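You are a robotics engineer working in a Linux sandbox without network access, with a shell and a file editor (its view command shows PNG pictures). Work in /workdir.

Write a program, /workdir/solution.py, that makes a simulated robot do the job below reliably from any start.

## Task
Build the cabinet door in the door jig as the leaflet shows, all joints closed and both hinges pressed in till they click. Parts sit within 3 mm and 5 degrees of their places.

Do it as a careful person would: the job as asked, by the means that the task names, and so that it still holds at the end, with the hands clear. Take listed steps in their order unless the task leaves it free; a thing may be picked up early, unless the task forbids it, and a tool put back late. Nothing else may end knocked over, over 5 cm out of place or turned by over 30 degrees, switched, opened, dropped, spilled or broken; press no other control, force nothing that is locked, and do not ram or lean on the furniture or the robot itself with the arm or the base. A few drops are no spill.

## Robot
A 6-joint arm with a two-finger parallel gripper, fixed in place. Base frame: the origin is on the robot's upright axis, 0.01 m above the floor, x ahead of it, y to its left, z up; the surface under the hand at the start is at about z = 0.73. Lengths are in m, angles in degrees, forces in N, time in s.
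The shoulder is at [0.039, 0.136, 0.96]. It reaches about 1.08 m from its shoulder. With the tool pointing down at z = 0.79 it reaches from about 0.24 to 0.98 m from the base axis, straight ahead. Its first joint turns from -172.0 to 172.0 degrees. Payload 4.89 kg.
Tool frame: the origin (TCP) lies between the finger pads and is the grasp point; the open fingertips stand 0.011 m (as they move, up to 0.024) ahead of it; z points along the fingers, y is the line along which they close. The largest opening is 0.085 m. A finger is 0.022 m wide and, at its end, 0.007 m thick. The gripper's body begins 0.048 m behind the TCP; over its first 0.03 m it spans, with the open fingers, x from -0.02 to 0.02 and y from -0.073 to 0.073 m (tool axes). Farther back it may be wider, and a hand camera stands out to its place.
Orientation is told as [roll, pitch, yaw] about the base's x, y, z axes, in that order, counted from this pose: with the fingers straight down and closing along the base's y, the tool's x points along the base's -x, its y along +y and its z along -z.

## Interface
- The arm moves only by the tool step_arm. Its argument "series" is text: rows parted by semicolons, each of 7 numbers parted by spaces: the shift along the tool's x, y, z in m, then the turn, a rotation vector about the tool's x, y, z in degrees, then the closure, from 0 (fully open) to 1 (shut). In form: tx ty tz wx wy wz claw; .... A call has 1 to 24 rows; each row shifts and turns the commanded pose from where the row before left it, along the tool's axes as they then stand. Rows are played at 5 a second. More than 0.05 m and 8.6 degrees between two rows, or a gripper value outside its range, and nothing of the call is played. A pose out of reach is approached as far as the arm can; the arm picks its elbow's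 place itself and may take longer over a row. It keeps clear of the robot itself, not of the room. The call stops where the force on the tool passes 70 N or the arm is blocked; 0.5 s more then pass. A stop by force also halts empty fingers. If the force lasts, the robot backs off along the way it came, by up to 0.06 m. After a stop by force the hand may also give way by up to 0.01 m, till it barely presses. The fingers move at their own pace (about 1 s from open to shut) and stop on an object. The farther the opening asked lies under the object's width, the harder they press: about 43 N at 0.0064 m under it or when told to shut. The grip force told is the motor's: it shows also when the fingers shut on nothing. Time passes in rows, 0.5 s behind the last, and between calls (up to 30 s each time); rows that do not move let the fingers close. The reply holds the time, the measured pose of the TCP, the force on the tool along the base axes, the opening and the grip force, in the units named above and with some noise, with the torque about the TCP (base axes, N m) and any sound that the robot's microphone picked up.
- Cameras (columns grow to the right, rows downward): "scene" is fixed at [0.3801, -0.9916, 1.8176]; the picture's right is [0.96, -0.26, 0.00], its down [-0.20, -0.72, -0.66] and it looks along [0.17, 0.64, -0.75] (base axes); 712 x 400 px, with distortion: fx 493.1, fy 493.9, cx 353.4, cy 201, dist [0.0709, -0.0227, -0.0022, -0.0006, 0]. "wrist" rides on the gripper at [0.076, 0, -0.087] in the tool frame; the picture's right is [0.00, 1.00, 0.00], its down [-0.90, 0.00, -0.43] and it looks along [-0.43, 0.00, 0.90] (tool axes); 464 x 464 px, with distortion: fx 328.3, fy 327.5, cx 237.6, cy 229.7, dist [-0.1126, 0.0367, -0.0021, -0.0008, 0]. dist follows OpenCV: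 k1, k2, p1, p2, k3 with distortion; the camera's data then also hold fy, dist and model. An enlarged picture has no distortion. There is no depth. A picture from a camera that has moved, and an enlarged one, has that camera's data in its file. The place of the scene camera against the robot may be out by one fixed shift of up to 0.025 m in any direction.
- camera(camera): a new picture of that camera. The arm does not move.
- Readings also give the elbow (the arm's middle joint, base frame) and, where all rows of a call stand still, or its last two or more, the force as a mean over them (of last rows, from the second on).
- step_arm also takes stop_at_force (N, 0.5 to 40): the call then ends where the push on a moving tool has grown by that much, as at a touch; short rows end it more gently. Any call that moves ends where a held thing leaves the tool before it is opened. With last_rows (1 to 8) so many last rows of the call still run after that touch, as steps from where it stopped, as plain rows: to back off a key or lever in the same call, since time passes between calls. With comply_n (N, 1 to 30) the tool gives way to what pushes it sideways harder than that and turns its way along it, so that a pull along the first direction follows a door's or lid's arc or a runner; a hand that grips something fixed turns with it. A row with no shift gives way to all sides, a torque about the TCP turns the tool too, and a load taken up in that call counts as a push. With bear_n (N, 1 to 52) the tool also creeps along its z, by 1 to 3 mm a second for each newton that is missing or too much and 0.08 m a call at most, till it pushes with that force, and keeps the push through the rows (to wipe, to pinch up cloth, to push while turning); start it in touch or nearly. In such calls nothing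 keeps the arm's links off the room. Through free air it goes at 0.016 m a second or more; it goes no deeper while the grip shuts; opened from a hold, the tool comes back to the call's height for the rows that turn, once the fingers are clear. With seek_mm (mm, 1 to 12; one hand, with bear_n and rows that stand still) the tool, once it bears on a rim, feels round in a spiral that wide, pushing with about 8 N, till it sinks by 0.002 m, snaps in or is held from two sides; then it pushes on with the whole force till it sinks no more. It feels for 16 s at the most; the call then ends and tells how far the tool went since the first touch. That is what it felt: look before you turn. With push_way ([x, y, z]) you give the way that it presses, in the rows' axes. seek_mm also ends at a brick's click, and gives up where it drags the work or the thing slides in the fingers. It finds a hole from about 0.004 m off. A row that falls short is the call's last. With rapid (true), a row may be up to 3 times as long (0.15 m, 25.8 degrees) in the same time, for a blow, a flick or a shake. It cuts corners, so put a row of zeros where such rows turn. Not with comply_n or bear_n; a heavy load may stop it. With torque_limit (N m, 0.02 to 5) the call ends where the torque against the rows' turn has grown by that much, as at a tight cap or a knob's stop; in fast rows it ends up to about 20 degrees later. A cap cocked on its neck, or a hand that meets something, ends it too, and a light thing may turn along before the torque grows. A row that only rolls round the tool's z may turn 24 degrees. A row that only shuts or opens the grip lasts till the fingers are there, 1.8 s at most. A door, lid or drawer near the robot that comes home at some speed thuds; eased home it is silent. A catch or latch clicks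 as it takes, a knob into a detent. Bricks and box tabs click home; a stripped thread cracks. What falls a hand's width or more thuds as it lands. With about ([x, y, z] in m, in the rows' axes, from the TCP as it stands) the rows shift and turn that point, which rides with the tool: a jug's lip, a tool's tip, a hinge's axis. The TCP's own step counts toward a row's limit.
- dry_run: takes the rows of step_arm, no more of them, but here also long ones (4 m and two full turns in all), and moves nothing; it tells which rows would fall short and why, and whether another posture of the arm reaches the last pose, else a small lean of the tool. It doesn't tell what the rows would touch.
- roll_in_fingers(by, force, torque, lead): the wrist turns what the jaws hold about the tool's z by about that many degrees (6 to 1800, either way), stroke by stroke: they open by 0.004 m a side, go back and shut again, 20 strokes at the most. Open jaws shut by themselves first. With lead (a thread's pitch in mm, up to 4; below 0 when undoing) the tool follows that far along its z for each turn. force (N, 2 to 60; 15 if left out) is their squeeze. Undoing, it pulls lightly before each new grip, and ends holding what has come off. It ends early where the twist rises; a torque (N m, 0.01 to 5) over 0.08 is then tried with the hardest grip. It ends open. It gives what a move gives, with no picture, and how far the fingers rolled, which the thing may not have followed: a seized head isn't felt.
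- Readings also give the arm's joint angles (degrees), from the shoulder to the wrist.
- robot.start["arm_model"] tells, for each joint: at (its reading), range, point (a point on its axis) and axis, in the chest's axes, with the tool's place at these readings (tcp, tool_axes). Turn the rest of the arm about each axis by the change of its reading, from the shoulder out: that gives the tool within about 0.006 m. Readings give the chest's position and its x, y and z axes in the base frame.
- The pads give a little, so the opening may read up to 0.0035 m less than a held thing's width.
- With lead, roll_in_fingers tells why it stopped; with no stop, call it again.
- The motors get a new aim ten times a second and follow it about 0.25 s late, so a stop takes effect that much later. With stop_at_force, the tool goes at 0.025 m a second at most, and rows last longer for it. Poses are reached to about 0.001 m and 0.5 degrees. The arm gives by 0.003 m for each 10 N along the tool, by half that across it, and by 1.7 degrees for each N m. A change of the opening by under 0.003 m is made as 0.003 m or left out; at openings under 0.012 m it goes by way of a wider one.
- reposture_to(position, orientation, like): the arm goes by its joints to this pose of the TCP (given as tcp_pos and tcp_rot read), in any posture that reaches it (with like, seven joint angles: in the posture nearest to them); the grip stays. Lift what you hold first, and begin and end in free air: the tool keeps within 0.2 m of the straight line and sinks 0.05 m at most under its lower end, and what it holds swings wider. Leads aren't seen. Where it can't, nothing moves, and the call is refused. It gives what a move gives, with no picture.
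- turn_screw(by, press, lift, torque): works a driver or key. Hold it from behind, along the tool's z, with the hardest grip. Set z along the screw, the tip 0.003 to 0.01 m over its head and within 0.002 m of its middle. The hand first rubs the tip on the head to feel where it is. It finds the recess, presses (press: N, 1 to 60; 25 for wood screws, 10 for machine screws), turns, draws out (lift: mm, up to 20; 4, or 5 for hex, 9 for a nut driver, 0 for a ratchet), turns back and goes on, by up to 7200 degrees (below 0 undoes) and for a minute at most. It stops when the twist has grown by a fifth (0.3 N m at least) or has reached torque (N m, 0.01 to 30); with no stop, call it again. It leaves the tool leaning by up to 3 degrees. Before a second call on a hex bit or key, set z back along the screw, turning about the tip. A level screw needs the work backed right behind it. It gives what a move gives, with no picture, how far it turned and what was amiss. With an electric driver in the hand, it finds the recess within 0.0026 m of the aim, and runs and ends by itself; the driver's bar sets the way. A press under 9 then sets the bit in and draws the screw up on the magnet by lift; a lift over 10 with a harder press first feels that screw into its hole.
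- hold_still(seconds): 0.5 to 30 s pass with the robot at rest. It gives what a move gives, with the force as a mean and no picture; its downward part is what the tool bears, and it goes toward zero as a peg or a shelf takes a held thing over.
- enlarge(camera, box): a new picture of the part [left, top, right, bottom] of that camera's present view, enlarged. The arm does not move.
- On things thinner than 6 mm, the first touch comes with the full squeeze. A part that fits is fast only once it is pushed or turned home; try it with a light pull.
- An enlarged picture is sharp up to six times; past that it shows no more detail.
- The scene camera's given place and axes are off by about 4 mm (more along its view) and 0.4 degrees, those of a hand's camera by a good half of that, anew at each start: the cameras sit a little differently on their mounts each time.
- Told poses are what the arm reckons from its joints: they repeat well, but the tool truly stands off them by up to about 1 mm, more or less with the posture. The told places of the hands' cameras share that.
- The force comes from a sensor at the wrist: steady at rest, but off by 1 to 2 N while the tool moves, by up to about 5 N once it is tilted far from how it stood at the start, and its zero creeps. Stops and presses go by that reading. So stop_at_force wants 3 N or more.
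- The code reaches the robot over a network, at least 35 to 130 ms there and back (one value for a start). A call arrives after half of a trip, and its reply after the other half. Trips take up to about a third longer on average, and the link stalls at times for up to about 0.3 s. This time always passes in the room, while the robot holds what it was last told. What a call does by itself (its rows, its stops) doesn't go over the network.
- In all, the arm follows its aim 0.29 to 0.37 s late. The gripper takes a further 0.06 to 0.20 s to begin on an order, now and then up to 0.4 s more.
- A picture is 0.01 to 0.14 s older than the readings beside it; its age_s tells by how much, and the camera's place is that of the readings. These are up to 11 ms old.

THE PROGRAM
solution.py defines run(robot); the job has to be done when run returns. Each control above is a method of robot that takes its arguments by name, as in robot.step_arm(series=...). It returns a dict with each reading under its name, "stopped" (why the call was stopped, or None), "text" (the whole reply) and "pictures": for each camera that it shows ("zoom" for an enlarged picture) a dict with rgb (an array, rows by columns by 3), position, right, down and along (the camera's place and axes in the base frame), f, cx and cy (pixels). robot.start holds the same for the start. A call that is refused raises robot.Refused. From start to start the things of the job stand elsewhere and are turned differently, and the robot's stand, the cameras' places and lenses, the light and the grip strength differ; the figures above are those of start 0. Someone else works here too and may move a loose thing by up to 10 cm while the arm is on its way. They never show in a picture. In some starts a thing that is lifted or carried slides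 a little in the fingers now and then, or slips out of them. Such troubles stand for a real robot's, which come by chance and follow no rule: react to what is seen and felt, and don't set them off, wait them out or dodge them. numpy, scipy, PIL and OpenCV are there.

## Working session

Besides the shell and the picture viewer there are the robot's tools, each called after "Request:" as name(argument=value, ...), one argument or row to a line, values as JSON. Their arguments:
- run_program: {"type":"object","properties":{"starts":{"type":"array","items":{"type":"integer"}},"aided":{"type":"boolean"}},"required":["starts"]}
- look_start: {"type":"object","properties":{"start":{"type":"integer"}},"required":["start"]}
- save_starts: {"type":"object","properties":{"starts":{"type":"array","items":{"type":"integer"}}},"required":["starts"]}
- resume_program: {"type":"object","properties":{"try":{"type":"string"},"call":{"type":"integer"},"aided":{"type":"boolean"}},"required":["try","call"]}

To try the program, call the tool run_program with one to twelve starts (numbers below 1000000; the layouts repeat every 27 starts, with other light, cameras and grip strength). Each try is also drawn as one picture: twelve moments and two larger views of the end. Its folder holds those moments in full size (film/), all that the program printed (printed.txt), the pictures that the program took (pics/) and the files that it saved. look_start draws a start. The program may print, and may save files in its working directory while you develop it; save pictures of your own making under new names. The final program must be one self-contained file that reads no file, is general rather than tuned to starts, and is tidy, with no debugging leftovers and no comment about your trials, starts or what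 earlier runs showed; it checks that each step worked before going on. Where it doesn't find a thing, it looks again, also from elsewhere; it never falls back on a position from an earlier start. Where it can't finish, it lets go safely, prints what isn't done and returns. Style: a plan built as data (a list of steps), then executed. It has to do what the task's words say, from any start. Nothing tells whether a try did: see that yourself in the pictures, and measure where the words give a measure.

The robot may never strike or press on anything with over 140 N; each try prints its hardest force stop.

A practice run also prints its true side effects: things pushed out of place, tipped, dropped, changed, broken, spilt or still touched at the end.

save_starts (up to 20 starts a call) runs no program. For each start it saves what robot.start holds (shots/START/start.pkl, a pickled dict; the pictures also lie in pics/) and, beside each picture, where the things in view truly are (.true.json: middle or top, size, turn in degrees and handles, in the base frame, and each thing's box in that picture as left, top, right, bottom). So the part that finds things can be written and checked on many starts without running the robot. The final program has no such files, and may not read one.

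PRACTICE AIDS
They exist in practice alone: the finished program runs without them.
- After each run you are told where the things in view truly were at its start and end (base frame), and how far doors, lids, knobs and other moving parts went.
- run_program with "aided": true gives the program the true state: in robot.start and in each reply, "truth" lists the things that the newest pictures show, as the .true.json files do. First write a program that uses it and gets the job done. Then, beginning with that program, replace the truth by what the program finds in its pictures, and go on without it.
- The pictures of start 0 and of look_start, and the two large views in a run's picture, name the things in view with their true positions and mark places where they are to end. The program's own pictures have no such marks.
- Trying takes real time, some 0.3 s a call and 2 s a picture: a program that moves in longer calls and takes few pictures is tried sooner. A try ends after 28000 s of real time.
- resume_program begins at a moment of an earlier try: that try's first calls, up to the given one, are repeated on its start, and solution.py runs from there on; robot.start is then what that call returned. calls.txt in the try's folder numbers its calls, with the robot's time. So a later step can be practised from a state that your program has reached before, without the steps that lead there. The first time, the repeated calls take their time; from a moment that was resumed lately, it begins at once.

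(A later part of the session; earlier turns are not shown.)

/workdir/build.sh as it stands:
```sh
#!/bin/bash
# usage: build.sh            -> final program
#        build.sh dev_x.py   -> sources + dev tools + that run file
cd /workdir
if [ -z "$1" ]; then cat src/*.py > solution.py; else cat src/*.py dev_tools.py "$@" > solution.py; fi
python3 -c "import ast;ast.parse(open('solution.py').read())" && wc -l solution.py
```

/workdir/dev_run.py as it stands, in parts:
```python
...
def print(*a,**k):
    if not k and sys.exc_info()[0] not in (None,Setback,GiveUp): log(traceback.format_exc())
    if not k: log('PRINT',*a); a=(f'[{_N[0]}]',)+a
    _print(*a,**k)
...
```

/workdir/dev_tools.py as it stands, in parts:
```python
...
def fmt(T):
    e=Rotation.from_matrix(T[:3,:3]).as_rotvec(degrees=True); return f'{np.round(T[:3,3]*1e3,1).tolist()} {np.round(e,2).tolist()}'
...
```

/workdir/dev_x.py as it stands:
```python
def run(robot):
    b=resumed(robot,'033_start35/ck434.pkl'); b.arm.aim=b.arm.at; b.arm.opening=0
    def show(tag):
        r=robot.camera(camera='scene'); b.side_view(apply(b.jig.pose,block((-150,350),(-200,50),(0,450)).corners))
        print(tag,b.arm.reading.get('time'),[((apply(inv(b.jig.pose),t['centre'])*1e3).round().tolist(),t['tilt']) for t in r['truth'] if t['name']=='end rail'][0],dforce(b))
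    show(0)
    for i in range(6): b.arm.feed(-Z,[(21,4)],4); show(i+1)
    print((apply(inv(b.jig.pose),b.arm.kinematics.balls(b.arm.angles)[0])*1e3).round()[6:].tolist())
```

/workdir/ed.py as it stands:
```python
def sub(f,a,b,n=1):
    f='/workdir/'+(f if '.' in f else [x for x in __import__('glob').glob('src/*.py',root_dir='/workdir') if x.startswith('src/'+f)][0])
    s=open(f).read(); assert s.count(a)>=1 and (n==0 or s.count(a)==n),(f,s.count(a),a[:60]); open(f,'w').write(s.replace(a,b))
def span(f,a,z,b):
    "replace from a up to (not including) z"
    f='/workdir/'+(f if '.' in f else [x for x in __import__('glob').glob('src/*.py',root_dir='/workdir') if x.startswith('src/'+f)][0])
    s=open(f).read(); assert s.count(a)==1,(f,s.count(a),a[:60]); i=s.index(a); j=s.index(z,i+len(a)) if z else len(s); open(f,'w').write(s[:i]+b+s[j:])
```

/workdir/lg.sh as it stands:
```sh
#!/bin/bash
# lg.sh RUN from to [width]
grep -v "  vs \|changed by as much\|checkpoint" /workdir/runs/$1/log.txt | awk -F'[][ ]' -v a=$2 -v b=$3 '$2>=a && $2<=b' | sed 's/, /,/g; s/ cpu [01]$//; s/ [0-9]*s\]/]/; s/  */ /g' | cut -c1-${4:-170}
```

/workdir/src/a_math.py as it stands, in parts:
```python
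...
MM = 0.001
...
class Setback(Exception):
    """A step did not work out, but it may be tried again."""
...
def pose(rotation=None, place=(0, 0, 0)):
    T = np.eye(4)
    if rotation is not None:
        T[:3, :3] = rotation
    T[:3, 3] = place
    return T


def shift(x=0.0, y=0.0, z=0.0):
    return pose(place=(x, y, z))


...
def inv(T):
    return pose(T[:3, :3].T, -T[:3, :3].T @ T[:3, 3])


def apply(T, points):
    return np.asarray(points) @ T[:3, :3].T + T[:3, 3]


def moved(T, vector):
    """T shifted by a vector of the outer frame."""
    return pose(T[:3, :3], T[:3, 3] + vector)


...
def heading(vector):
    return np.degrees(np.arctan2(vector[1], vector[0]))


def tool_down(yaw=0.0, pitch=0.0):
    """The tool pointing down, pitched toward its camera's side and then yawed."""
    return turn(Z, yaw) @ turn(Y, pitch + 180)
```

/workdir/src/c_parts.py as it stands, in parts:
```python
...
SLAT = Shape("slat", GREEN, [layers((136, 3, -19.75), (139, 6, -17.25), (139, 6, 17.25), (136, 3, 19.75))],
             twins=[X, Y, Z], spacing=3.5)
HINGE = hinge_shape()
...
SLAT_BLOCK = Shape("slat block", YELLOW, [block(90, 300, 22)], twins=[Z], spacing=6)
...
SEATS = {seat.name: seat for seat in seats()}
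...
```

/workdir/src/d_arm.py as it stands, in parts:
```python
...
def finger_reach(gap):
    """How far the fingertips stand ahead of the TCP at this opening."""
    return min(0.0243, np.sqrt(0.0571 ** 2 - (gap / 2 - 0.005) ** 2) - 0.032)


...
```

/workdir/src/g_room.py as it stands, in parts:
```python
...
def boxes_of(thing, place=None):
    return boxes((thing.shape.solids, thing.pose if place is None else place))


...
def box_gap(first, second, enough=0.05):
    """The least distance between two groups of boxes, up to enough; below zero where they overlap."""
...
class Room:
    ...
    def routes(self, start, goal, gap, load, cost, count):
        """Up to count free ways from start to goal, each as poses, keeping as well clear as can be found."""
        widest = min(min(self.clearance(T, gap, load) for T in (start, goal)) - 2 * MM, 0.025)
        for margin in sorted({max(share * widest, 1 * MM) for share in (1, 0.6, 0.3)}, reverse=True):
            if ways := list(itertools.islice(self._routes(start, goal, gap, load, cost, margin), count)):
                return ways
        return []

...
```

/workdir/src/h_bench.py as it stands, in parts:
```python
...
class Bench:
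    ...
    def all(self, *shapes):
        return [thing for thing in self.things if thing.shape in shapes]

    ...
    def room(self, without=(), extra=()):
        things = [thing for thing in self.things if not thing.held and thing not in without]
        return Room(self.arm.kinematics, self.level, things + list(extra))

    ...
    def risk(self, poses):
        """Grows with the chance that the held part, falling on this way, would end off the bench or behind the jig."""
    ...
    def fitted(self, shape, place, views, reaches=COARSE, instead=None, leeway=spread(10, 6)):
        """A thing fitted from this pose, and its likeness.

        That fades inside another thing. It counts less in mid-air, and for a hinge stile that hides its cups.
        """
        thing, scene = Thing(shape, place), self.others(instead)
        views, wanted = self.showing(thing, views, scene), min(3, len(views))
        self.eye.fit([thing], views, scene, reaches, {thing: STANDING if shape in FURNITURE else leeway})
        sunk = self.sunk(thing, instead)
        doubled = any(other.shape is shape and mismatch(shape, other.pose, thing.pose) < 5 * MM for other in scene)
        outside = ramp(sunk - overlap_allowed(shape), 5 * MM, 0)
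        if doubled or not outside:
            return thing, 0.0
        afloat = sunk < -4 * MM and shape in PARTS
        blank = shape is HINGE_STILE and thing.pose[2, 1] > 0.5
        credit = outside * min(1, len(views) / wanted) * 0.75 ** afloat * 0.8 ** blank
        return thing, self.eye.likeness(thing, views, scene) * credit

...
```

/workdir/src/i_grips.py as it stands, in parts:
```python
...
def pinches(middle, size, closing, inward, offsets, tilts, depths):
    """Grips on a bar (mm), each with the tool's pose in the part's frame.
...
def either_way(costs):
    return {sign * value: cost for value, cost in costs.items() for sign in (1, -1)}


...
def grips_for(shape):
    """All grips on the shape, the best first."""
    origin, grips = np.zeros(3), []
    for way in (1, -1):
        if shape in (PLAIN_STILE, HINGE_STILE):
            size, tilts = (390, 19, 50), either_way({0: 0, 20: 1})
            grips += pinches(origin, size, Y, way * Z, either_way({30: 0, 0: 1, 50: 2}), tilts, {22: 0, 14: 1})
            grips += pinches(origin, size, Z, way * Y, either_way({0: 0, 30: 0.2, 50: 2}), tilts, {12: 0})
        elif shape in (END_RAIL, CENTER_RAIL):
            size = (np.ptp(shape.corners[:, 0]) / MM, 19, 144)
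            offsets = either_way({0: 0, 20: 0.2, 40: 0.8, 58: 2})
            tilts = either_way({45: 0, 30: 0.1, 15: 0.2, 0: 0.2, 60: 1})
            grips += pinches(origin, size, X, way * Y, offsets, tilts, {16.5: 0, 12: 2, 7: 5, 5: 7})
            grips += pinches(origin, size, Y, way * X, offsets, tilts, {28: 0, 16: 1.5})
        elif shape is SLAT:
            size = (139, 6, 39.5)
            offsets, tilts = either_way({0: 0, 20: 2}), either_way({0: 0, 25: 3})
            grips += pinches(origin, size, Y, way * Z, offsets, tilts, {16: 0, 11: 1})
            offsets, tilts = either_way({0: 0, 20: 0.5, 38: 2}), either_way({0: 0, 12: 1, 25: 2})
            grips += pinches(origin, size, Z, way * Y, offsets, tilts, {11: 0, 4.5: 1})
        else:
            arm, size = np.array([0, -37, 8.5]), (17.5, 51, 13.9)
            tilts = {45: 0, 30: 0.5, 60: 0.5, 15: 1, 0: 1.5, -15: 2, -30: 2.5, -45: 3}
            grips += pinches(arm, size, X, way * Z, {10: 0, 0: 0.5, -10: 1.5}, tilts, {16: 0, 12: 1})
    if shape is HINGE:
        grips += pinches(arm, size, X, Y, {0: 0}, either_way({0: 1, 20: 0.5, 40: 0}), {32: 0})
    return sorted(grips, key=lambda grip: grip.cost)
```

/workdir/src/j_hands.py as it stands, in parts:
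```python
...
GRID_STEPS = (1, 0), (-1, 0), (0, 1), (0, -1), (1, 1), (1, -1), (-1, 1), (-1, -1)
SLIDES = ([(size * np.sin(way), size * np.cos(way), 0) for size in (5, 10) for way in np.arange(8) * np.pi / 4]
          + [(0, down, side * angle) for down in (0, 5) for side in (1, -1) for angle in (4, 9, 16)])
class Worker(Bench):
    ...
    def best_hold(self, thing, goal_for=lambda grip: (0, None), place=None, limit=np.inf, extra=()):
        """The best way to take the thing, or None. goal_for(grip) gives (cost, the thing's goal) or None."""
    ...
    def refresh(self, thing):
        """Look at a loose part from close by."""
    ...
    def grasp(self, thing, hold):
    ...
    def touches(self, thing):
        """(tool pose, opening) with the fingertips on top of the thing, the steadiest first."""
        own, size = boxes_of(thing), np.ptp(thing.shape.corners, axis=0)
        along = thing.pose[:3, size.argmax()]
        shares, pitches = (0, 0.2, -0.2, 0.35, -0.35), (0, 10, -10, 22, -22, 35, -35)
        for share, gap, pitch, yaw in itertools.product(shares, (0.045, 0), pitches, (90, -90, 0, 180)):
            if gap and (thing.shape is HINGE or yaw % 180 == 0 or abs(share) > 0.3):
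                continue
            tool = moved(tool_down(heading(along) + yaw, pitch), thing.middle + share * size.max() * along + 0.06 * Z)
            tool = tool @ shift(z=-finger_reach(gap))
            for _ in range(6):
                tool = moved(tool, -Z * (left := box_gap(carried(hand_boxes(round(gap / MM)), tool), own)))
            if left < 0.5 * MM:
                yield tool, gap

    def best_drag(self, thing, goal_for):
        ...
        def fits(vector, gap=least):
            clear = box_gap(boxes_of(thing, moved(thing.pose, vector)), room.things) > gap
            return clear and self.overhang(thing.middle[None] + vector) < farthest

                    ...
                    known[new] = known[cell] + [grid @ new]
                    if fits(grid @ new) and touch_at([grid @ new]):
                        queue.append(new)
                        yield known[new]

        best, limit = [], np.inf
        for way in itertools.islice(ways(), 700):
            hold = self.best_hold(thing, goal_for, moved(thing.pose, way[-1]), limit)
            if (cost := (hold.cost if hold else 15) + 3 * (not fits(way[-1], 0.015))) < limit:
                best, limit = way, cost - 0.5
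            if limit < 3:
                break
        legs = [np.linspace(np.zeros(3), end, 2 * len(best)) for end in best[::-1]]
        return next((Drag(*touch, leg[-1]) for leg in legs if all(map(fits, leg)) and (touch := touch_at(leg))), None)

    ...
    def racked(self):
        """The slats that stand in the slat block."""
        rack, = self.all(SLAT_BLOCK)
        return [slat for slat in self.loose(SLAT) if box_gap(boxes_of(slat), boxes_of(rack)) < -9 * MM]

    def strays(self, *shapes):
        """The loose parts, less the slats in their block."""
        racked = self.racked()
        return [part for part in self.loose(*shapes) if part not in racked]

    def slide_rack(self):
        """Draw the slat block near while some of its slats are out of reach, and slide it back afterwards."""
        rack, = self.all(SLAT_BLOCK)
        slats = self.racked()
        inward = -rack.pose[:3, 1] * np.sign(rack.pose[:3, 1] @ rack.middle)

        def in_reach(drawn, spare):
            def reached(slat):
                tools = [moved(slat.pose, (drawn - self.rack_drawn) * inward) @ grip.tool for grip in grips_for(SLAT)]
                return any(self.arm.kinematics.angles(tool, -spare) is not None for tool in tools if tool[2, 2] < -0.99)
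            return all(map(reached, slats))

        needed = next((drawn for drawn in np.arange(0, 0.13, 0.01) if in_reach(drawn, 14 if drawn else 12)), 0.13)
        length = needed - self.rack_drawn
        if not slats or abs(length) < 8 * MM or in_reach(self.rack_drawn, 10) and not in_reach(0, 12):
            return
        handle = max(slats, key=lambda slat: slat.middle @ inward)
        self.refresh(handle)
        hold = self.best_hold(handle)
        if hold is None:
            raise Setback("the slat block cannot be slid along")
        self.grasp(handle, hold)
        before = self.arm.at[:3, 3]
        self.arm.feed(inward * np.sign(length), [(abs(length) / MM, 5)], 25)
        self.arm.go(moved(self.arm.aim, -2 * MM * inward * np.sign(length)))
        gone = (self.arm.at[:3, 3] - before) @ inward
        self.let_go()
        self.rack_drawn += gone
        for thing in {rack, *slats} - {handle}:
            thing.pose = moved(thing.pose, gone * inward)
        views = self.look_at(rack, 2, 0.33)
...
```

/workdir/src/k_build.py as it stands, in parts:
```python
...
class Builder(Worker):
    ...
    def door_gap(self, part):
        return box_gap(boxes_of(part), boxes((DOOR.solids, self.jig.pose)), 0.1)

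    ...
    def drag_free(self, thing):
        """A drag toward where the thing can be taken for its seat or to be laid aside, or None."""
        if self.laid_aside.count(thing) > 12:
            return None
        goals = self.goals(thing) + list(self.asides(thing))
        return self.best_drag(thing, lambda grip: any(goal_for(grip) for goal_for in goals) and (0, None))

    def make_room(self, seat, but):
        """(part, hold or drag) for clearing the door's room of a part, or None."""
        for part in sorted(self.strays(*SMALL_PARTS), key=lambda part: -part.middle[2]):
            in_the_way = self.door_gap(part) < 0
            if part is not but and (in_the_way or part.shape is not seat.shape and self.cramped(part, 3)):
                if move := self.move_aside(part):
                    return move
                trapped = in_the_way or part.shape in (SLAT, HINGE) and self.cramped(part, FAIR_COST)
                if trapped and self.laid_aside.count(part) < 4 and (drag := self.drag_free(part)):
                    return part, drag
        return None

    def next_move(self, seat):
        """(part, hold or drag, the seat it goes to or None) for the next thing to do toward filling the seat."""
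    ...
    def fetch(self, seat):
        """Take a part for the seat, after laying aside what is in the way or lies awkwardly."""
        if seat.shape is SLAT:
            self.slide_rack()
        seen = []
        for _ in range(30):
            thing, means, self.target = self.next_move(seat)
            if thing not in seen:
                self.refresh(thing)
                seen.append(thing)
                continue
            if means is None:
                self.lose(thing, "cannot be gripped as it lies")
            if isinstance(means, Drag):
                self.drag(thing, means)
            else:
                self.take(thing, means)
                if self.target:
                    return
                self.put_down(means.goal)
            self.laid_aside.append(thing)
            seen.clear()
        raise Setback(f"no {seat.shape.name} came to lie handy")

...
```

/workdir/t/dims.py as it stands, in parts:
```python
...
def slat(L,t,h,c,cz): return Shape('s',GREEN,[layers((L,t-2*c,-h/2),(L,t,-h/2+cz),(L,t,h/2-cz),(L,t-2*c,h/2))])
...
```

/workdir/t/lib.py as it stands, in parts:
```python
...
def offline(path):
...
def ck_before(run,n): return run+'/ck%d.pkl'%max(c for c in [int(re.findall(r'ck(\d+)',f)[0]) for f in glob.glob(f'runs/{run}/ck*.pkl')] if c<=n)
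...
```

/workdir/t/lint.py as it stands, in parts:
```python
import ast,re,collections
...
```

```bash
cd /workdir && ./lg.sh 050_start1008 700 812 170 | grep -v "door \[" | cut -c1-170 | head -34; grep -A14 -m1 Traceback runs/050_start1008/log.txt | tail -9; echo; ./lg.sh 050_start1005 355 400 170 | head -20;  ./lg.sh 050_start1005 510 535 170 | head; ./lg.sh 050_start1005 600 800 170 | grep -v "door \[\|true \|held " | head -50
```

```text
[705] refresh cup hinge [777.4,331.6,756.3] [15.86,-4.41,-30.22] [-0.2,0.2,-0.2]
[705] next_move cup hinge seat=True cost 0.5 grip [0.0,-39.2,26.0] [-110.4,-110.4,-29.58] open 36 rock 0
[712] take gap 17.9/17.5
[713] ! heard: thud | stopped in row 24: the held thing left the tool; the commanded pose is now the measured one [0.3,-1.0,1.6] 0.0
[714] ! heard: thud,thud [0.2,-0.9,1.4] 0.0
[714] PRINT fit the right hinge: the cup hinge slipped out of the fingers
[726] find_missing ['cup hinge'] [('slat',[-1.6,0.9,-0.8])] cpu 5
[726] find_missing ['cup hinge'] [('slat',[-1.6,0.9,-0.8])] cpu 5
[726] find_missing ['cup hinge'] [('slat',[-1.6,0.9,-0.8])] cpu 4
[763] find_missing [] [('cup hinge',[492.7,-230.0,13.8])] cpu 10
[763] find_missing [] [('cup hinge',[492.7,-230.0,13.8])] cpu 3
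[763] next_move cup hinge seat=True cost 1.4 grip [0.0,-39.2,26.0] [-110.4,-110.4,-29.58] open 36 rock 0
[769] refresh cup hinge [678.8,376.3,756.6] [13.71,-11.61,-80.42] [0.3,0.4,-0.1]
[769] next_move cup hinge seat=True cost 1.6 grip [0.0,-39.2,26.0] [-110.4,-110.4,-29.58] open 36 rock 0
[776] take gap 17.9/17.5
[784] held cup hinge [0.2,-0.3,0.1] [-0.42,-0.02,-0.13] 0.90/0.74 err [-0.2,0.5,0.7] cpu 2
[790] held cup hinge [0.0,0.1,-0.1] [-0.07,-0.09,0.0] 0.90/0.79 err [-0.0,0.2,0.2] 
[790] line_up goal [-0.3,0.7,1.1] [-3.61,-0.1,-0.07] at [-0.1,-16.1,1.3] [-3.67,-0.47,0.01] cpu 3
[791] feed False [674.6,-236.1,1003.4] [174.6,-0.86,40.47] F [-3.4 -0.8 2.2] T [0.12 0.27 0.03]
[796] ! heard: snap [-16.8,-0.8,5.7] 0.0179
[801] press True [105.0,-9.1,222.6] [0.32,-0.11,-0.1] [1.0,0.8,3.6] cpu 3
[809] joined right hinge True home 0.71 else 0.40
[809] true cup hinge [104.9,-36.2,222.0] -91.0 90
[809] inspect right hinge None None
[809] STEP fit the left hinge t=1351
[809] next_move cup hinge None cpu 4
[809] Traceback (most recent call last):
[809] PRINT fit the left hinge: division by zero
[810] next_move cup hinge None cpu 4
[810] Traceback (most recent call last):
[810] PRINT fit the left hinge: division by zero
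[811] next_move cup hinge None cpu 4
[811] Traceback (most recent call last):
[811] PRINT fit the left hinge: division by zero
    ~~~~~~~~~~^^^^^^
  File "solution.py", line 2115, in fetch
    self.refresh(thing)
    ~~~~~~~~~~~~^^^^^^^
  File "solution.py", line 2504, in g
    t0=time.process_time(); r=f(s,*a,**k); log(' ',name,show(s,r,*a),'cpu %.0f'%(time.process_time()-t0)); return r
                              ~^^^^^^^^^^
  File "solution.py", line 1715, in refresh
    tried = [self.fitted(shape, place, views, reaches, instead=thing)

[360] take gap 6.0/6.0
[361] ! heard: thud | stopped in row 16: the held thing left the tool; the commanded pose is now the measured one [0.6,0.5,0.3] 0.0
[362] PRINT fit the left slat 2: the slat slipped out of the fingers
[368] door [0.5,0.5,-0.9] [-0.06,0.02,-0.01] side [0. 0. 1.1] [[-1.0,-0.1,-0.1],[-1.1,0.3,0.0],[-0.4,0.6,0.1],[-1.1,0.4,0.1]]
[368] joined left slat 2 False home 0.00 else 0.06
[372] door [0.3,0.5,-1.2] [-0.07,0.02,0.01] side [0. 0. 1.] [[-1.0,-0.1,-0.0],[-1.1,0.3,-0.0],[-0.4,0.6,0.1],[-1.1,0.4,0.1]]
[372] joined left slat 2 False home 0.00 else 0.05
[376] door [0.3,0.1,-0.8] [-0.04,0.03,0.02] side [0.1 0.1 0.7] [[-0.8,-0.1,0.0],[-0.8,-0.1,-0.0],[-0.5,0.2,0.1],[-1.2,0.3,0.2]]
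[376] joined left slat 2 False home 0.00 else 0.01
[376] PRINT fit the left slat 2: the slat is not in its seat
[388] find_missing [] [('slat',[-2.0,0.7,1.6])] cpu 9
[388] find_missing [] [('slat',[-2.0,0.7,1.6])]
[394] refresh slat [489.5,-547.6,779.6] [-113.9,139.04,0.1] [0.5,1.4,0.6]
[516] ! stopped in row 7: the held thing left the tool; the commanded pose is now the measured one [0.4,0.5,-0.2] 0.0
[517] PRINT fit the left slat 4: the slat slipped out of the fingers
[529] find_missing [] [('slat',[0.1,1.5,-1.0])] cpu 8
[529] find_missing [] [('slat',[0.1,1.5,-1.0])]
[529] next_move slat seat=True cost 0.0 grip [0.0,0.0,28.0] [0.0,180.0,0.0] open 24 rock 0 cpu 11
[535] refresh slat [609.8,-573.8,779.3] [-0.19,0.34,-101.16] [-0.2,1.2,0.3]
[535] next_move slat seat=True cost 0.0 grip [0.0,0.0,28.0] [0.0,180.0,0.0] open 24 rock 0 cpu 11
[606] line_up goal [-0.9,0.4,-0.7] [-0.13,0.04,0.2] at [-0.7,0.2,179.5] [-0.44,0.15,0.34] cpu 2
[608] feed True [746.5,-358.0,901.7] [-132.8,-120.83,-1.48] F [-0.2 0.6 0.9] T [-0.08 0. 0.01]
[609] lower True [81.8,0.5,111.8] [-0.44,0.15,0.34] [-0.6,-0.1,1.0] cpu 2
[616] joined right slat 1 True home 1.00 else 0.89
[616] inspect right slat 1 None None
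[616] STEP fit the right slat 2 t=1177
[616] next_move slat ('[748.4,-673.9,782.0] [154.52,-49.63,48.72]',0,array([-0.05 ,-0.092, 0. ])) cpu 88
[622] PRINT fit the right slat 2: the slat is not where it was
[634] find_missing [] [('slat',[-0.6,1.6,0.3])] cpu 6
[634] find_missing [] [('slat',[-0.6,1.6,0.3])]
[634] next_move slat seat=True cost 0.1 grip [0.0,0.0,28.0] [0.0,180.0,0.0] open 24 rock 0 cpu 13
[640] refresh slat [644.9,-581.3,779.0] [0.07,0.37,-100.91] [-0.1,1.7,0.0]
[640] next_move slat seat=True cost 0.1 grip [0.0,0.0,28.0] [0.0,180.0,0.0] open 24 rock 0 cpu 13
[646] take gap 6.0/6.0
[663] line_up goal [-0.7,0.3,-0.5] [-0.02,0.1,-0.26] at [-0.4,0.4,139.3] [-0.81,0.24,0.17] cpu 2
[665] feed True [746.9,-357.1,900.3] [133.33,120.9,0.44] F [1.3 0.1 0.3] T [-0.02 0.22 0.01]
[666] lower True [81.5,0.7,111.3] [-0.81,0.24,0.17] [-0.0,1.2,0.1] cpu 2
[673] joined right slat 2 True home 0.90 else 0.87
[673] inspect right slat 2 None None
[673] STEP fit the right slat 3 t=1326
[673] next_move slat ('[843.6,-665.8,779.1] [160.17,-37.64,50.5]',0.045,array([0.006,0.012,0. ])) cpu 35
[682] refresh slat [854.9,-671.0,751.8] [-55.61,88.38,-88.2] [-0.1,2.0,-0.2]
[682] next_move slat ('[843.4,-665.4,779.8] [160.31,-37.32,50.54]',0.045,array([-0.006,-0.012, 0. ])) cpu 33
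[684] feed False [842.9,-666.1,777.1] [160.58,-37.17,50.35] F [ 1. -1.8 1.8] T [0.2 0.15 0.1 ]
[687] touch_down tip 5.7 F [ 0. -0.7 7.7]
[688] feed True [838.1,-677.1,777.2] [160.4,-37.13,50.76] F [ 1.3 -0.7 7.8] T [0.22 0.24 0.02]
[689] next_move slat ('[851.0,-651.5,779.5] [160.31,-37.32,50.54]',0.045,array([-0.011,-0.023, 0. ])) cpu 34
[698] refresh slat [849.5,-682.1,751.8] [-55.34,88.21,-88.31] [-0.5,1.9,-0.2]
[698] next_move slat ('[850.2,-651.5,779.4] [160.29,-37.37,50.54]',0.045,array([-0.011,-0.023, 0. ])) cpu 31
[702] feed False [850.0,-652.1,777.2] [160.31,-37.31,50.55] F [ 1.7 -1. 1.7] T [0.19 0.29 0.02]
[706] touch_down tip 5.8 F [0.5 0.3 8.5]
[707] feed True [840.1,-673.9,777.1] [160.21,-37.24,51.01] F [3.7 2.1 9.7] T [0.25 0.23 0.04]
[708] next_move slat None cpu 32
[715] refresh slat [736.8,-280.2,781.5] [11.28,10.26,83.89] [-1.2,1.8,1.5]
[715] next_move slat None cpu 33
[715] PRINT fit the right slat 3: the slat cannot be gripped as it lies
[726] find_missing [] [('slat',[-1.3,1.3,1.6])] cpu 13
[726] find_missing [] [('slat',[-1.3,1.3,1.6])]
[726] next_move slat None cpu 65
[734] refresh slat [838.7,-704.0,751.8] [-55.14,88.21,-88.44] [-0.3,2.0,-0.2]
[734] next_move slat None cpu 62
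[734] PRINT fit the right slat 3: the slat cannot be gripped as it lies
[735] find_missing ['slat'] [('slat',[-1.3,1.3,1.6])]
[735] find_missing ['slat'] [('slat',[-1.3,1.3,1.6])]
[735] find_missing ['slat'] [('slat',[-1.3,1.3,1.6])]
[773] find_missing [] [('slat',[0.3,-0.1,-2.4])] cpu 11
[773] find_missing [] [('slat',[0.3,-0.1,-2.4])] cpu 3
[773] next_move slat None cpu 67
[779] refresh slat [737.9,-280.5,782.9] [-12.55,15.72,-94.52] [-0.1,1.5,2.9]
[779] next_move slat None cpu 42
```

View /workdir/runs/050_start1005/film.png

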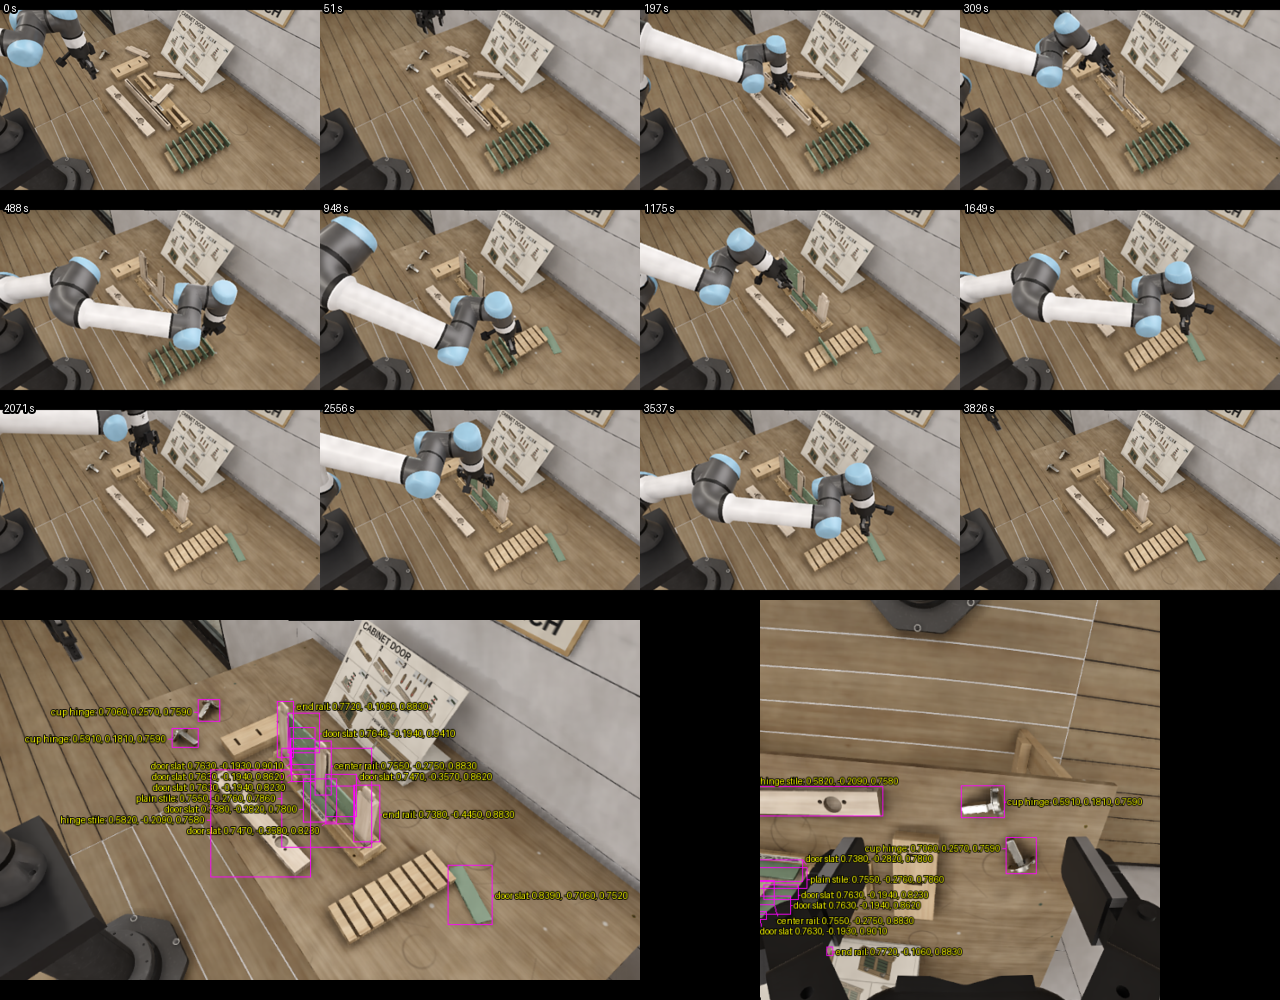

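```bash
cd /workdir && cat dev_drop.py; ls runs/050_start1008/*.pkl runs/050_start1005/*.pkl | xargs -n1 basename | grep -v held | tr '\n' ' '; cat > /tmp/a.py <<'E'
exec(open('/workdir/t/lib.py').read())
b=offline('050_start1008/ck714.pkl'); print('slip at',apply(inv(b.jig.pose),b.last_seen),b.last_seen,b.level)
b=offline(ck_before('050_start1008',705)); seat=SEATS['right hinge']
t,h,_=b.next_move(seat); t.pose=t.pose@h.twin; tool=t.pose@h.grip.tool; t.pose=inv(h.grip.tool); t.held=True
start=moved(tool,0.055*Z); goal=moved(b.jig.pose@seat.pose,-b.jig.pose[:3,1]*0.0363)@inv(t.pose)
ways=b.room().routes(start,goal,h.grip.width,boxes_of(t),b.risk,10); print([round(b.risk(w),2) for w in ways])
w=min(ways,key=b.risk)
for T in w: print((apply(inv(b.jig.pose)@T,t.middle)*1e3).round(),end=' ')
print([(x.shape.name,(apply(inv(b.jig.pose),x.middle)*1e3).round()) for x in b.things if not x.seat and not x.held])
E
python3 /tmp/a.py
```

```text
# injects drops at random points of carries
_DICE=np.random.default_rng(); _DROPS={}
_P={'plain stile':.2,'hinge stile':.6,'slat':.25,'end rail':.15,'center rail':.15,'cup hinge':.5}
_travel=Bench.travel; _play=Arm.play
def travel(s,goal):
    t=s.held
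    if t and _DICE.random()<_P[t.shape.name]/(1+3*_DROPS.get(t.shape.name,0)*(t.shape is not SLAT))**2:
        def play(a,poses,**k):
            Arm.play=_play; n=int(_DICE.integers(1,max(2,min(len(poses)-2,16))))
            a.play(poses[:n]); a.opening=min(OPEN,a.gap+0.012); log('DROP',t.shape.name,door(s,t),'row',n,'of',len(poses)); a.play(poses[n:n+2],rest=1)
            if abs(a.at[2,2])<0.8: a.play([a.aim@shift(z=-0.03)])
            a.wait(2); a.set_opening(0); _DROPS[t.shape.name]=_DROPS.get(t.shape.name,0)+1; return False
        Arm.play=play
    try: return _travel(s,goal)
    finally: Arm.play=_play
Bench.travel=travel
ck1035.pkl ck1054.pkl ck1099.pkl ck1118.pkl ck113.pkl ck1163.pkl ck1182.pkl ck1227.pkl ck1246.pkl ck1291.pkl ck1310.pkl ck1312.pkl ck174.pkl ck213.pkl ck260.pkl ck296.pkl ck347.pkl ck362.pkl ck376.pkl ck465.pkl ck503.pkl ck517.pkl ck55.pkl ck577.pkl ck616.pkl ck622.pkl ck673.pkl ck715.pkl ck734.pkl ck779.pkl ck798.pkl ck843.pkl ck862.pkl ck907.pkl ck926.pkl ck971.pkl ck990.pkl rec1029.pkl rec1046.pkl rec1093.pkl rec1110.pkl rec1157.pkl rec1174.pkl rec1221.pkl rec1238.pkl rec1285.pkl rec1302.pkl rec308.pkl rec363.pkl rec388.pkl rec529.pkl rec634.pkl rec726.pkl rec773.pkl rec790.pkl rec837.pkl rec854.pkl rec901.pkl rec918.pkl rec965.pkl rec982.pkl survey.pkl ck111.pkl ck150.pkl ck209.pkl ck223.pkl ck275.pkl ck290.pkl ck349.pkl ck390.pkl ck429.pkl ck444.pkl ck504.pkl ck544.pkl ck56.pkl ck585.pkl ck624.pkl ck664.pkl ck699.pkl ck714.pkl ck809.pkl ck810.pkl ck811.pkl ck812.pkl ck813.pkl ck814.pkl ck815.pkl ck816.pkl ck817.pkl ck818.pkl ck819.pkl ck820.pkl ck821.pkl ck822.pkl ck823.pkl ck824.pkl ck825.pkl ck826.pkl ck827.pkl ck828.pkl ck829.pkl rec235.pkl rec303.pkl rec456.pkl rec763.pkl rec810.pkl rec811.pkl rec812.pkl rec813.pkl rec814.pkl rec815.pkl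 rec816.pkl rec817.pkl rec818.pkl rec819.pkl rec820.pkl rec821.pkl rec822.pkl rec823.pkl rec824.pkl rec825.pkl rec826.pkl rec827.pkl rec828.pkl survey.pkl slip at [ 0.105 -0.071  0.223] [ 0.637 -0.236  0.975] 0.7399554192302625
[np.float64(2.68), np.float64(3.12), np.float64(3.18), np.float64(3.14), np.float64(3.33), np.float64(4.15), np.float64(4.26), np.float64(3.71), np.float64(4.27), np.float64(3.66)]
[-430.   19.   71.] [-418.  -12.   87.] [-405.  -43.  104.] [-373.  -49.  104.] [-341.  -55.  104.] [-309.  -62.  103.] [-277.  -68.  103.] [-244.  -75.  103.] [-212.  -82.  103.] [-180.  -88.  103.] [-148.  -95.  103.] [-115. -102.  103.] [ -83. -110.  103.] [ -51. -117.  102.] [ -19. -124.  102.] [  13. -132.  102.] [  46. -139.  102.] [  78. -147.  102.] [  84. -128.  132.] [  91. -109.  162.] [ 98. -90. 192.] [105. -71. 222.] [('slat block', array([379., -76.,  -1.])), ('rail block', array([-300.,  -50.,    4.])), ('leaflet', array([-36., 284., 127.])), ('cup hinge', array([-503.,  -61.,   -2.]))]
```

```bash
cd /workdir && cat > /tmp/e.py <<'E'
from ed import *
sub('h','''min(3, len(views))
''','''np.clip(len(views), 1, 3)
''')
sub('i','''            offsets, tilts = either_way({0: 0, 20: 2}), either_way({0: 0, 25: 3})
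''','''            offsets, tilts = either_way({0: 0, 20: 2, 40: 5, 56: 7}), either_way({0: 0, 25: 3})
''')
sub('i','''            grips += pinches(origin, size, Z, way * Y, offsets, tilts, {11: 0, 4.5: 1})
''','''            grips += pinches(origin, size, Z, way * Y, offsets, tilts, {11: 0, 4.5: 1})
            for closing in (Y, Z):
                grips += pinches(origin, size, closing, way * X, {0: 8}, either_way({0: 0, 35: 0}), {22: 0})
''')
sub('j','''        shares, pitches = (0, 0.2, -0.2, 0.35, -0.35), (0, 10, -10, 22, -22, 35, -35)
        for share, gap, pitch, yaw in itertools.product(shares, (0.045, 0), pitches, (90, -90, 0, 180)):
            if gap and (thing.shape is HINGE or yaw % 180 == 0 or abs(share) > 0.3):
                continue
            tool = moved(tool_down(heading(along) + yaw, pitch), thing.middle + share * size.max() * along + 0.06 * Z)
            tool = tool @ shift(z=-finger_reach(gap))
''','''        pitches = 0, 10, -10, 22, -22, 35, -35
        for (share, aside), gap, pitch, yaw in itertools.product(TOUCH_SPOTS, (0.045, 0), pitches, (90, -90, 0, 180)):
            if gap and (thing.shape is HINGE or yaw % 180 == 0 or abs(share) > 0.3):
                continue
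            spot = thing.middle + share * size.max() * along + aside * MM * np.cross(Z, along)
            tool = moved(tool_down(heading(along) + yaw, pitch), spot + 0.06 * Z) @ shift(z=-finger_reach(gap))
''')
sub('j','''SLIDES = (''','''# Where the fingertips may rest on a thing: along it, as a share of its length, and aside (mm).
TOUCH_SPOTS = [(side * share, side * aside) for share, aside in ((0, 0), (0.2, 0), (0.35, 0), (0, 7), (0.45, 0))
               for side in (1, -1)][1:]
SLIDES = (''')
E
PYTHONPATH=. python3 /tmp/e.py; cat > /tmp/a.py <<'E'
exec(open('/workdir/t/lib.py').read())
def show(b,r):
    t,m,s=r
    print('  ->',t.shape.name,(t.middle*1e3).round(),'None' if m is None else ('hold %.1f %s seat=%s'%(m.cost,fmt(m.grip.tool),s and s.name) if isinstance(m,Hold) else 'drag %s %s %s'%(fmt(inv(b.jig.pose)@m.tool),m.gap,m.vector)),flush=True)
for p,n in [x.split(':') for x in sys.argv[1:]]:
    b=offline(p); print(p,'drawn',b.rack_drawn,fmt(b.all(SLAT_BLOCK)[0].pose),[fmt(t.pose) for t in b.strays(SLAT)])
    t0=time.time(); show(b,b.next_move(SEATS[n])); print('  %.0fs'%(time.time()-t0))
    for t in b.strays(SLAT):
        t0=time.time(); h=b.best_hold(t); show(b,(t,h or b.drag_free(t),None)); print('  %.0fs'%(time.time()-t0))
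E
(python3 /tmp/a.py "050_start1005/rec308.pkl:left slat 1" > /tmp/o1 2>&1 & python3 /tmp/a.py "050_start1005/rec634.pkl:right slat 2" >/tmp/o2 2>&1; wait); cat /tmp/o1 /tmp/o2
```

```text
050_start1005/rec308.pkl drawn 0.08852819327145092 [612.2, -574.0, 759.8] [-0.02, -0.15, -101.59] ['[788.1, -642.4, 752.4] [-80.57, -41.38, 43.04]']
  -> slat [ 700. -592.  780.] hold 0.5 [0.0, 0.0, 28.0] [0.0, 180.0, 0.0] seat=left slat 1
  4s
  -> slat [ 788. -642.  752.] drag [357.8, 63.0, 19.8] [-144.3, -83.45, -28.06] 0.045 [ 0.011 -0.008  0.   ]
  49s
050_start1005/rec634.pkl drawn 0.0016072568556160516 [697.3, -591.5, 759.9] [-0.02, -0.15, -101.59] ['[736.7, -280.6, 781.3] [11.5, 10.41, 84.0]', '[855.1, -671.5, 751.0] [-56.02, 89.84, -87.33]']
  -> slat [ 737. -281.  781.] drag [7.0, -32.2, 57.4] [-115.39, 115.08, 22.43] 0.045 [-0.068 -0.033  0.   ]
  17s
  -> slat [ 737. -281.  781.] drag [7.0, -32.2, 57.4] [-115.39, 115.08, 22.43] 0.045 [-0.068 -0.033  0.   ]
  14s
  -> slat [ 855. -672.  751.] drag [379.8, 127.9, 18.3] [-127.7, -88.17, -40.28] 0.045 [0.023 0.017 0.   ]
  12s
```

```bash
cd /workdir && cat > /tmp/e.py <<'E'
from ed import *
sub('j','''            if (cost := (hold.cost if hold else 15) + 3 * (not fits(way[-1], 0.015))) < limit:
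''','''            remote = max(0, np.linalg.norm((thing.middle + way[-1])[:2]) - 0.9)
            if (cost := (hold.cost if hold else 15 + 100 * remote) + 3 * (not fits(way[-1], 0.015))) < limit:
''')
sub('j','''    def slide_rack(self):
        """Draw the slat block near while some of its slats are out of reach, and slide it back afterwards."""
        rack, = self.all(SLAT_BLOCK)
        slats = self.racked()
        inward = -rack.pose[:3, 1] * np.sign(rack.pose[:3, 1] @ rack.middle)

        def in_reach(drawn, spare):
            def reached(slat):
                tools = [moved(slat.pose, (drawn - self.rack_drawn) * inward) @ grip.tool for grip in grips_for(SLAT)]
''','''    def rack_way(self):
        """The slat block, and the way along it toward the robot."""
        rack, = self.all(SLAT_BLOCK)
        return rack, -rack.pose[:3, 1] * np.sign(rack.pose[:3, 1] @ rack.middle)

    def behind_rack(self, part):
        """Whether the slat block would shove the part on its way back."""
        rack, inward = self.rack_way()
        gaps = [box_gap(boxes_of(part), boxes_of(rack, moved(rack.pose, -back * inward))) for back in (0, self.rack_drawn)]
        return gaps[1] < min(gaps[0], 0) - 2 * MM

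    def slide_rack(self):
        """Draw the slat block near while some of its slats are out of reach, and slide it back afterwards."""
        (rack, inward), slats = self.rack_way(), self.racked()

        def in_reach(drawn, spare):
            def reached(slat):
                place = pose(rack.pose[:3, :3], slat.middle + (drawn - self.rack_drawn) * inward)
                tools = [place @ grip.tool for grip in grips_for(SLAT) if grip.cost < 4]
''')
sub('j','''        handle = max(slats, key=lambda slat: slat.middle @ inward)
        self.refresh(handle)
        hold = self.best_hold(handle)
        if hold is None:
            raise Setback("the slat block cannot be slid along")
        self.grasp(handle, hold)
''','''        handle = max(slats, key=lambda slat: (bool(self.best_hold(slat, limit=5)), slat.middle @ inward))
        self.refresh(handle)
        if not (hold := self.best_hold(handle)):
            return
        self.grasp(handle, hold)
''')
sub('k','''        """(part, hold or drag) for clearing the door's room of a part, or None."""
''','''        """(part, hold or drag) for clearing the room that the door and the slat block need, or None."""
''')
sub('k','''            in_the_way = self.door_gap(part) < 0
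''','''            in_the_way = self.door_gap(part) < 0 or self.behind_rack(part)
''')
sub('k','''        if seat.shape is SLAT:
            self.slide_rack()
        seen = []
        for _ in range(30):
            thing, means, self.target = self.next_move(seat)
            if thing not in seen:
''','''        seen, rack_placed = [], seat.shape is not SLAT
        for _ in range(30):
            thing, means, self.target = self.next_move(seat)
            if not rack_placed and (means is None or thing in self.racked()):
                self.slide_rack()
                seen, rack_placed = [], True
                continue
            if thing not in seen:
''')
E
PYTHONPATH=. python3 /tmp/e.py; (python3 /tmp/a.py "050_start1005/rec308.pkl:left slat 1" > /tmp/o1 2>&1 & python3 /tmp/a.py "050_start1005/rec726.pkl:right slat 3" >/tmp/o2 2>&1; wait); cat /tmp/o1 /tmp/o2; cp /tmp/a.py t/n1.py; ./build.sh; python3 t/lint.py; cat resume.txt
```

```text
050_start1005/rec308.pkl drawn 0.08852819327145092 [612.2, -574.0, 759.8] [-0.02, -0.15, -101.59] ['[788.1, -642.4, 752.4] [-80.57, -41.38, 43.04]']
  -> slat [ 788. -642.  752.] drag [399.6, 38.1, 21.6] [-144.3, -83.45, -28.06] 0 [0.042 0.082 0.   ]
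  57s
  -> slat [ 788. -642.  752.] drag [399.6, 38.1, 21.6] [-144.3, -83.45, -28.06] 0 [0.042 0.082 0.   ]
  54s
050_start1005/rec726.pkl drawn 0.0016072568556160516 [697.3, -591.5, 759.9] [-0.02, -0.15, -101.59] ['[839.7, -703.9, 751.8] [-55.34, 88.21, -88.31]', '[736.7, -280.7, 781.6] [-18.12, 19.92, -94.17]']
  -> slat [ 737. -281.  782.] drag [7.1, -32.1, 52.4] [-115.22, 115.22, 22.4] 0.045 [-0.109 -0.041  0.   ]
  46s
  -> slat [ 840. -704.  752.] drag [410.7, 108.1, 20.3] [-127.52, -88.37, -40.22] 0 [-0.006 -0.012  0.   ]
  9s
  -> slat [ 737. -281.  782.] drag [7.1, -32.1, 52.4] [-115.22, 115.22, 22.4] 0.045 [-0.109 -0.041  0.   ]
  46s
2435 solution.py
lines>120: 1  >130: 0
unused []
attrs set()
028_start12/ck617.pkl 1
028_start15/ck778.pkl 1
028_start16/ck128.pkl 1
```

```bash
cd /workdir && cat > /tmp/e.py <<'E'
from ed import *
sub('j','''        gaps = [box_gap(boxes_of(part), boxes_of(rack, moved(rack.pose, -back * inward))) for back in (0, self.rack_drawn)]
        return gaps[1] < min(gaps[0], 0) - 2 * MM
''','''        now, later = (box_gap(boxes_of(part), boxes_of(rack, moved(rack.pose, -back * inward)))
                      for back in (0, self.rack_drawn))
        return later < min(now, 0) - 2 * MM
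''')
E
PYTHONPATH=. python3 /tmp/e.py; ./build.sh; python3 t/lint.py; ./build.sh dev_run.py; printf "050_start1005/ck376.pkl 7\n050_start1005/ck715.pkl 2\n" > resume.txt
```

```text
2436 solution.py
lines>120: 0  >130: 0
unused []
attrs set()
2585 solution.py
```

Request:
resume_program(
  try="050_start1005",
  call=376,
  aided=true,
)

```text
start 1005: the program ran to its end; ended at 4088 s after 1106 calls; force stops 0; side effects: none; picture: runs/051_start1005/film.png
truly, at the start (base frame, m): plain stile middle [0.671, -0.247, 0.774], turned 88.0 degrees; end rail middle [0.901, 0.137, 0.758], turned 18.0 degrees; end rail middle [0.783, -0.26, 0.77], turned -78.0 degrees; center rail middle [0.914, -0.164, 0.758], turned -141.0 degrees; door slat middle [0.576, -0.567, 0.779], turned -101.0 degrees; door slat middle [0.611, -0.576, 0.779], turned -101.0 degrees; door slat middle [0.646, -0.584, 0.779], turned -101.0 degrees; door slat middle [0.682, -0.589, 0.779], turned -101.0 degrees; door slat middle [0.717, -0.599, 0.779], turned -101.0 degrees; door slat middle [0.753, -0.601, 0.779], turned -101.0 degrees; door slat middle [0.787, -0.612, 0.779], turned -101.0 degrees; door slat middle [0.822, -0.621, 0.779], turned -101.0 degrees; hinge stile middle [0.582, -0.209, 0.758], turned -91.0 degrees; cup hinge middle [0.591, 0.181, 0.759], turned 16.0 degrees; cup hinge middle [0.706, 0.257, 0.759], turned -63.0 degrees; rail block middle [0.768, 0.041, 0.765], turned -96.0 degrees
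truly, at the end (base frame, m): plain stile middle [0.755, -0.276, 0.786], turned -96.0 degrees; end rail middle [0.773, -0.107, 0.883], turned -96.0 degrees; end rail middle [0.738, -0.445, 0.883], turned 84.0 degrees; center rail middle [0.756, -0.276, 0.883], turned 84.0 degrees; door slat middle [0.748, -0.358, 0.862], turned -96.0 degrees; door slat middle [0.747, -0.358, 0.823], turned -96.0 degrees; door slat middle [0.764, -0.194, 0.901], turned -96.0 degrees; door slat middle [0.764, -0.194, 0.862], turned -96.0 degrees; door slat middle [0.739, -0.282, 0.78], turned -96.0 degrees; door slat middle [0.764, -0.194, 0.823], turned -96.0 degrees; door slat middle [0.747, -0.359, 0.902], turned -96.0 degrees; hinge stile middle [0.582, -0.209, 0.758], turned -91.0 degrees; cup hinge middle [0.591, 0.181, 0.759], turned 16.0 degrees; cup hinge middle [0.706, 0.257, 0.759], turned -63.0 degrees; slat block middle [0.695, -0.593, 0.76], turned -101.0 degrees; rail block middle [0.768, 0.041, 0.765], turned -96.0 degrees
[434] fit the left slat 2: the slat is not where it was
[465] fit the left slat 2: the slat is not where it was
[507] fit the left slat 2: the slat is not where it was
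[672] fit the left slat 4: the slat slipped out of the fingers
[879] fit the right slat 4: the slat is not where it was
[910] fit the right slat 4: the slat is not where it was
[941] fit the right slat 4: the slat is not where it was
[972] fit the right slat 4: the slat is not where it was
[1003] fit the right slat 4: the slat is not where it was
[1034] fit the right slat 4: the slat is not where it was
[1065] fit the right slat 4: the slat is not where it was
[1096] fit the right slat 4: the slat is not where it was
[1127] fit the right slat 4: the slat is not where it was
[1159] fit the right slat 4: the slat is not where it was
[1191] fit the right slat 4: the slat is not where it was
[1222] fit the right slat 4: the slat is not where it was
[1254] fit the right slat 4: the slat is not where it was
[1285] fit the right slat 4: the slat is not where it was
[1317] fit the right slat 4: the slat is not where it was
[1358] fit the right slat 4: the slat is not where it was
[1389] fit the right slat 4: the slat is not where it was
[1420] fit the right slat 4: the slat is not where it was
[1451] fit the right slat 4: the slat is not where it was
[1482] fit the right slat 4: the slat is not where it was
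[1482] Not done: fit the right slat 4; fit the hinge stile; fit the right hinge; fit the left hinge; check the door; take the hand away
```

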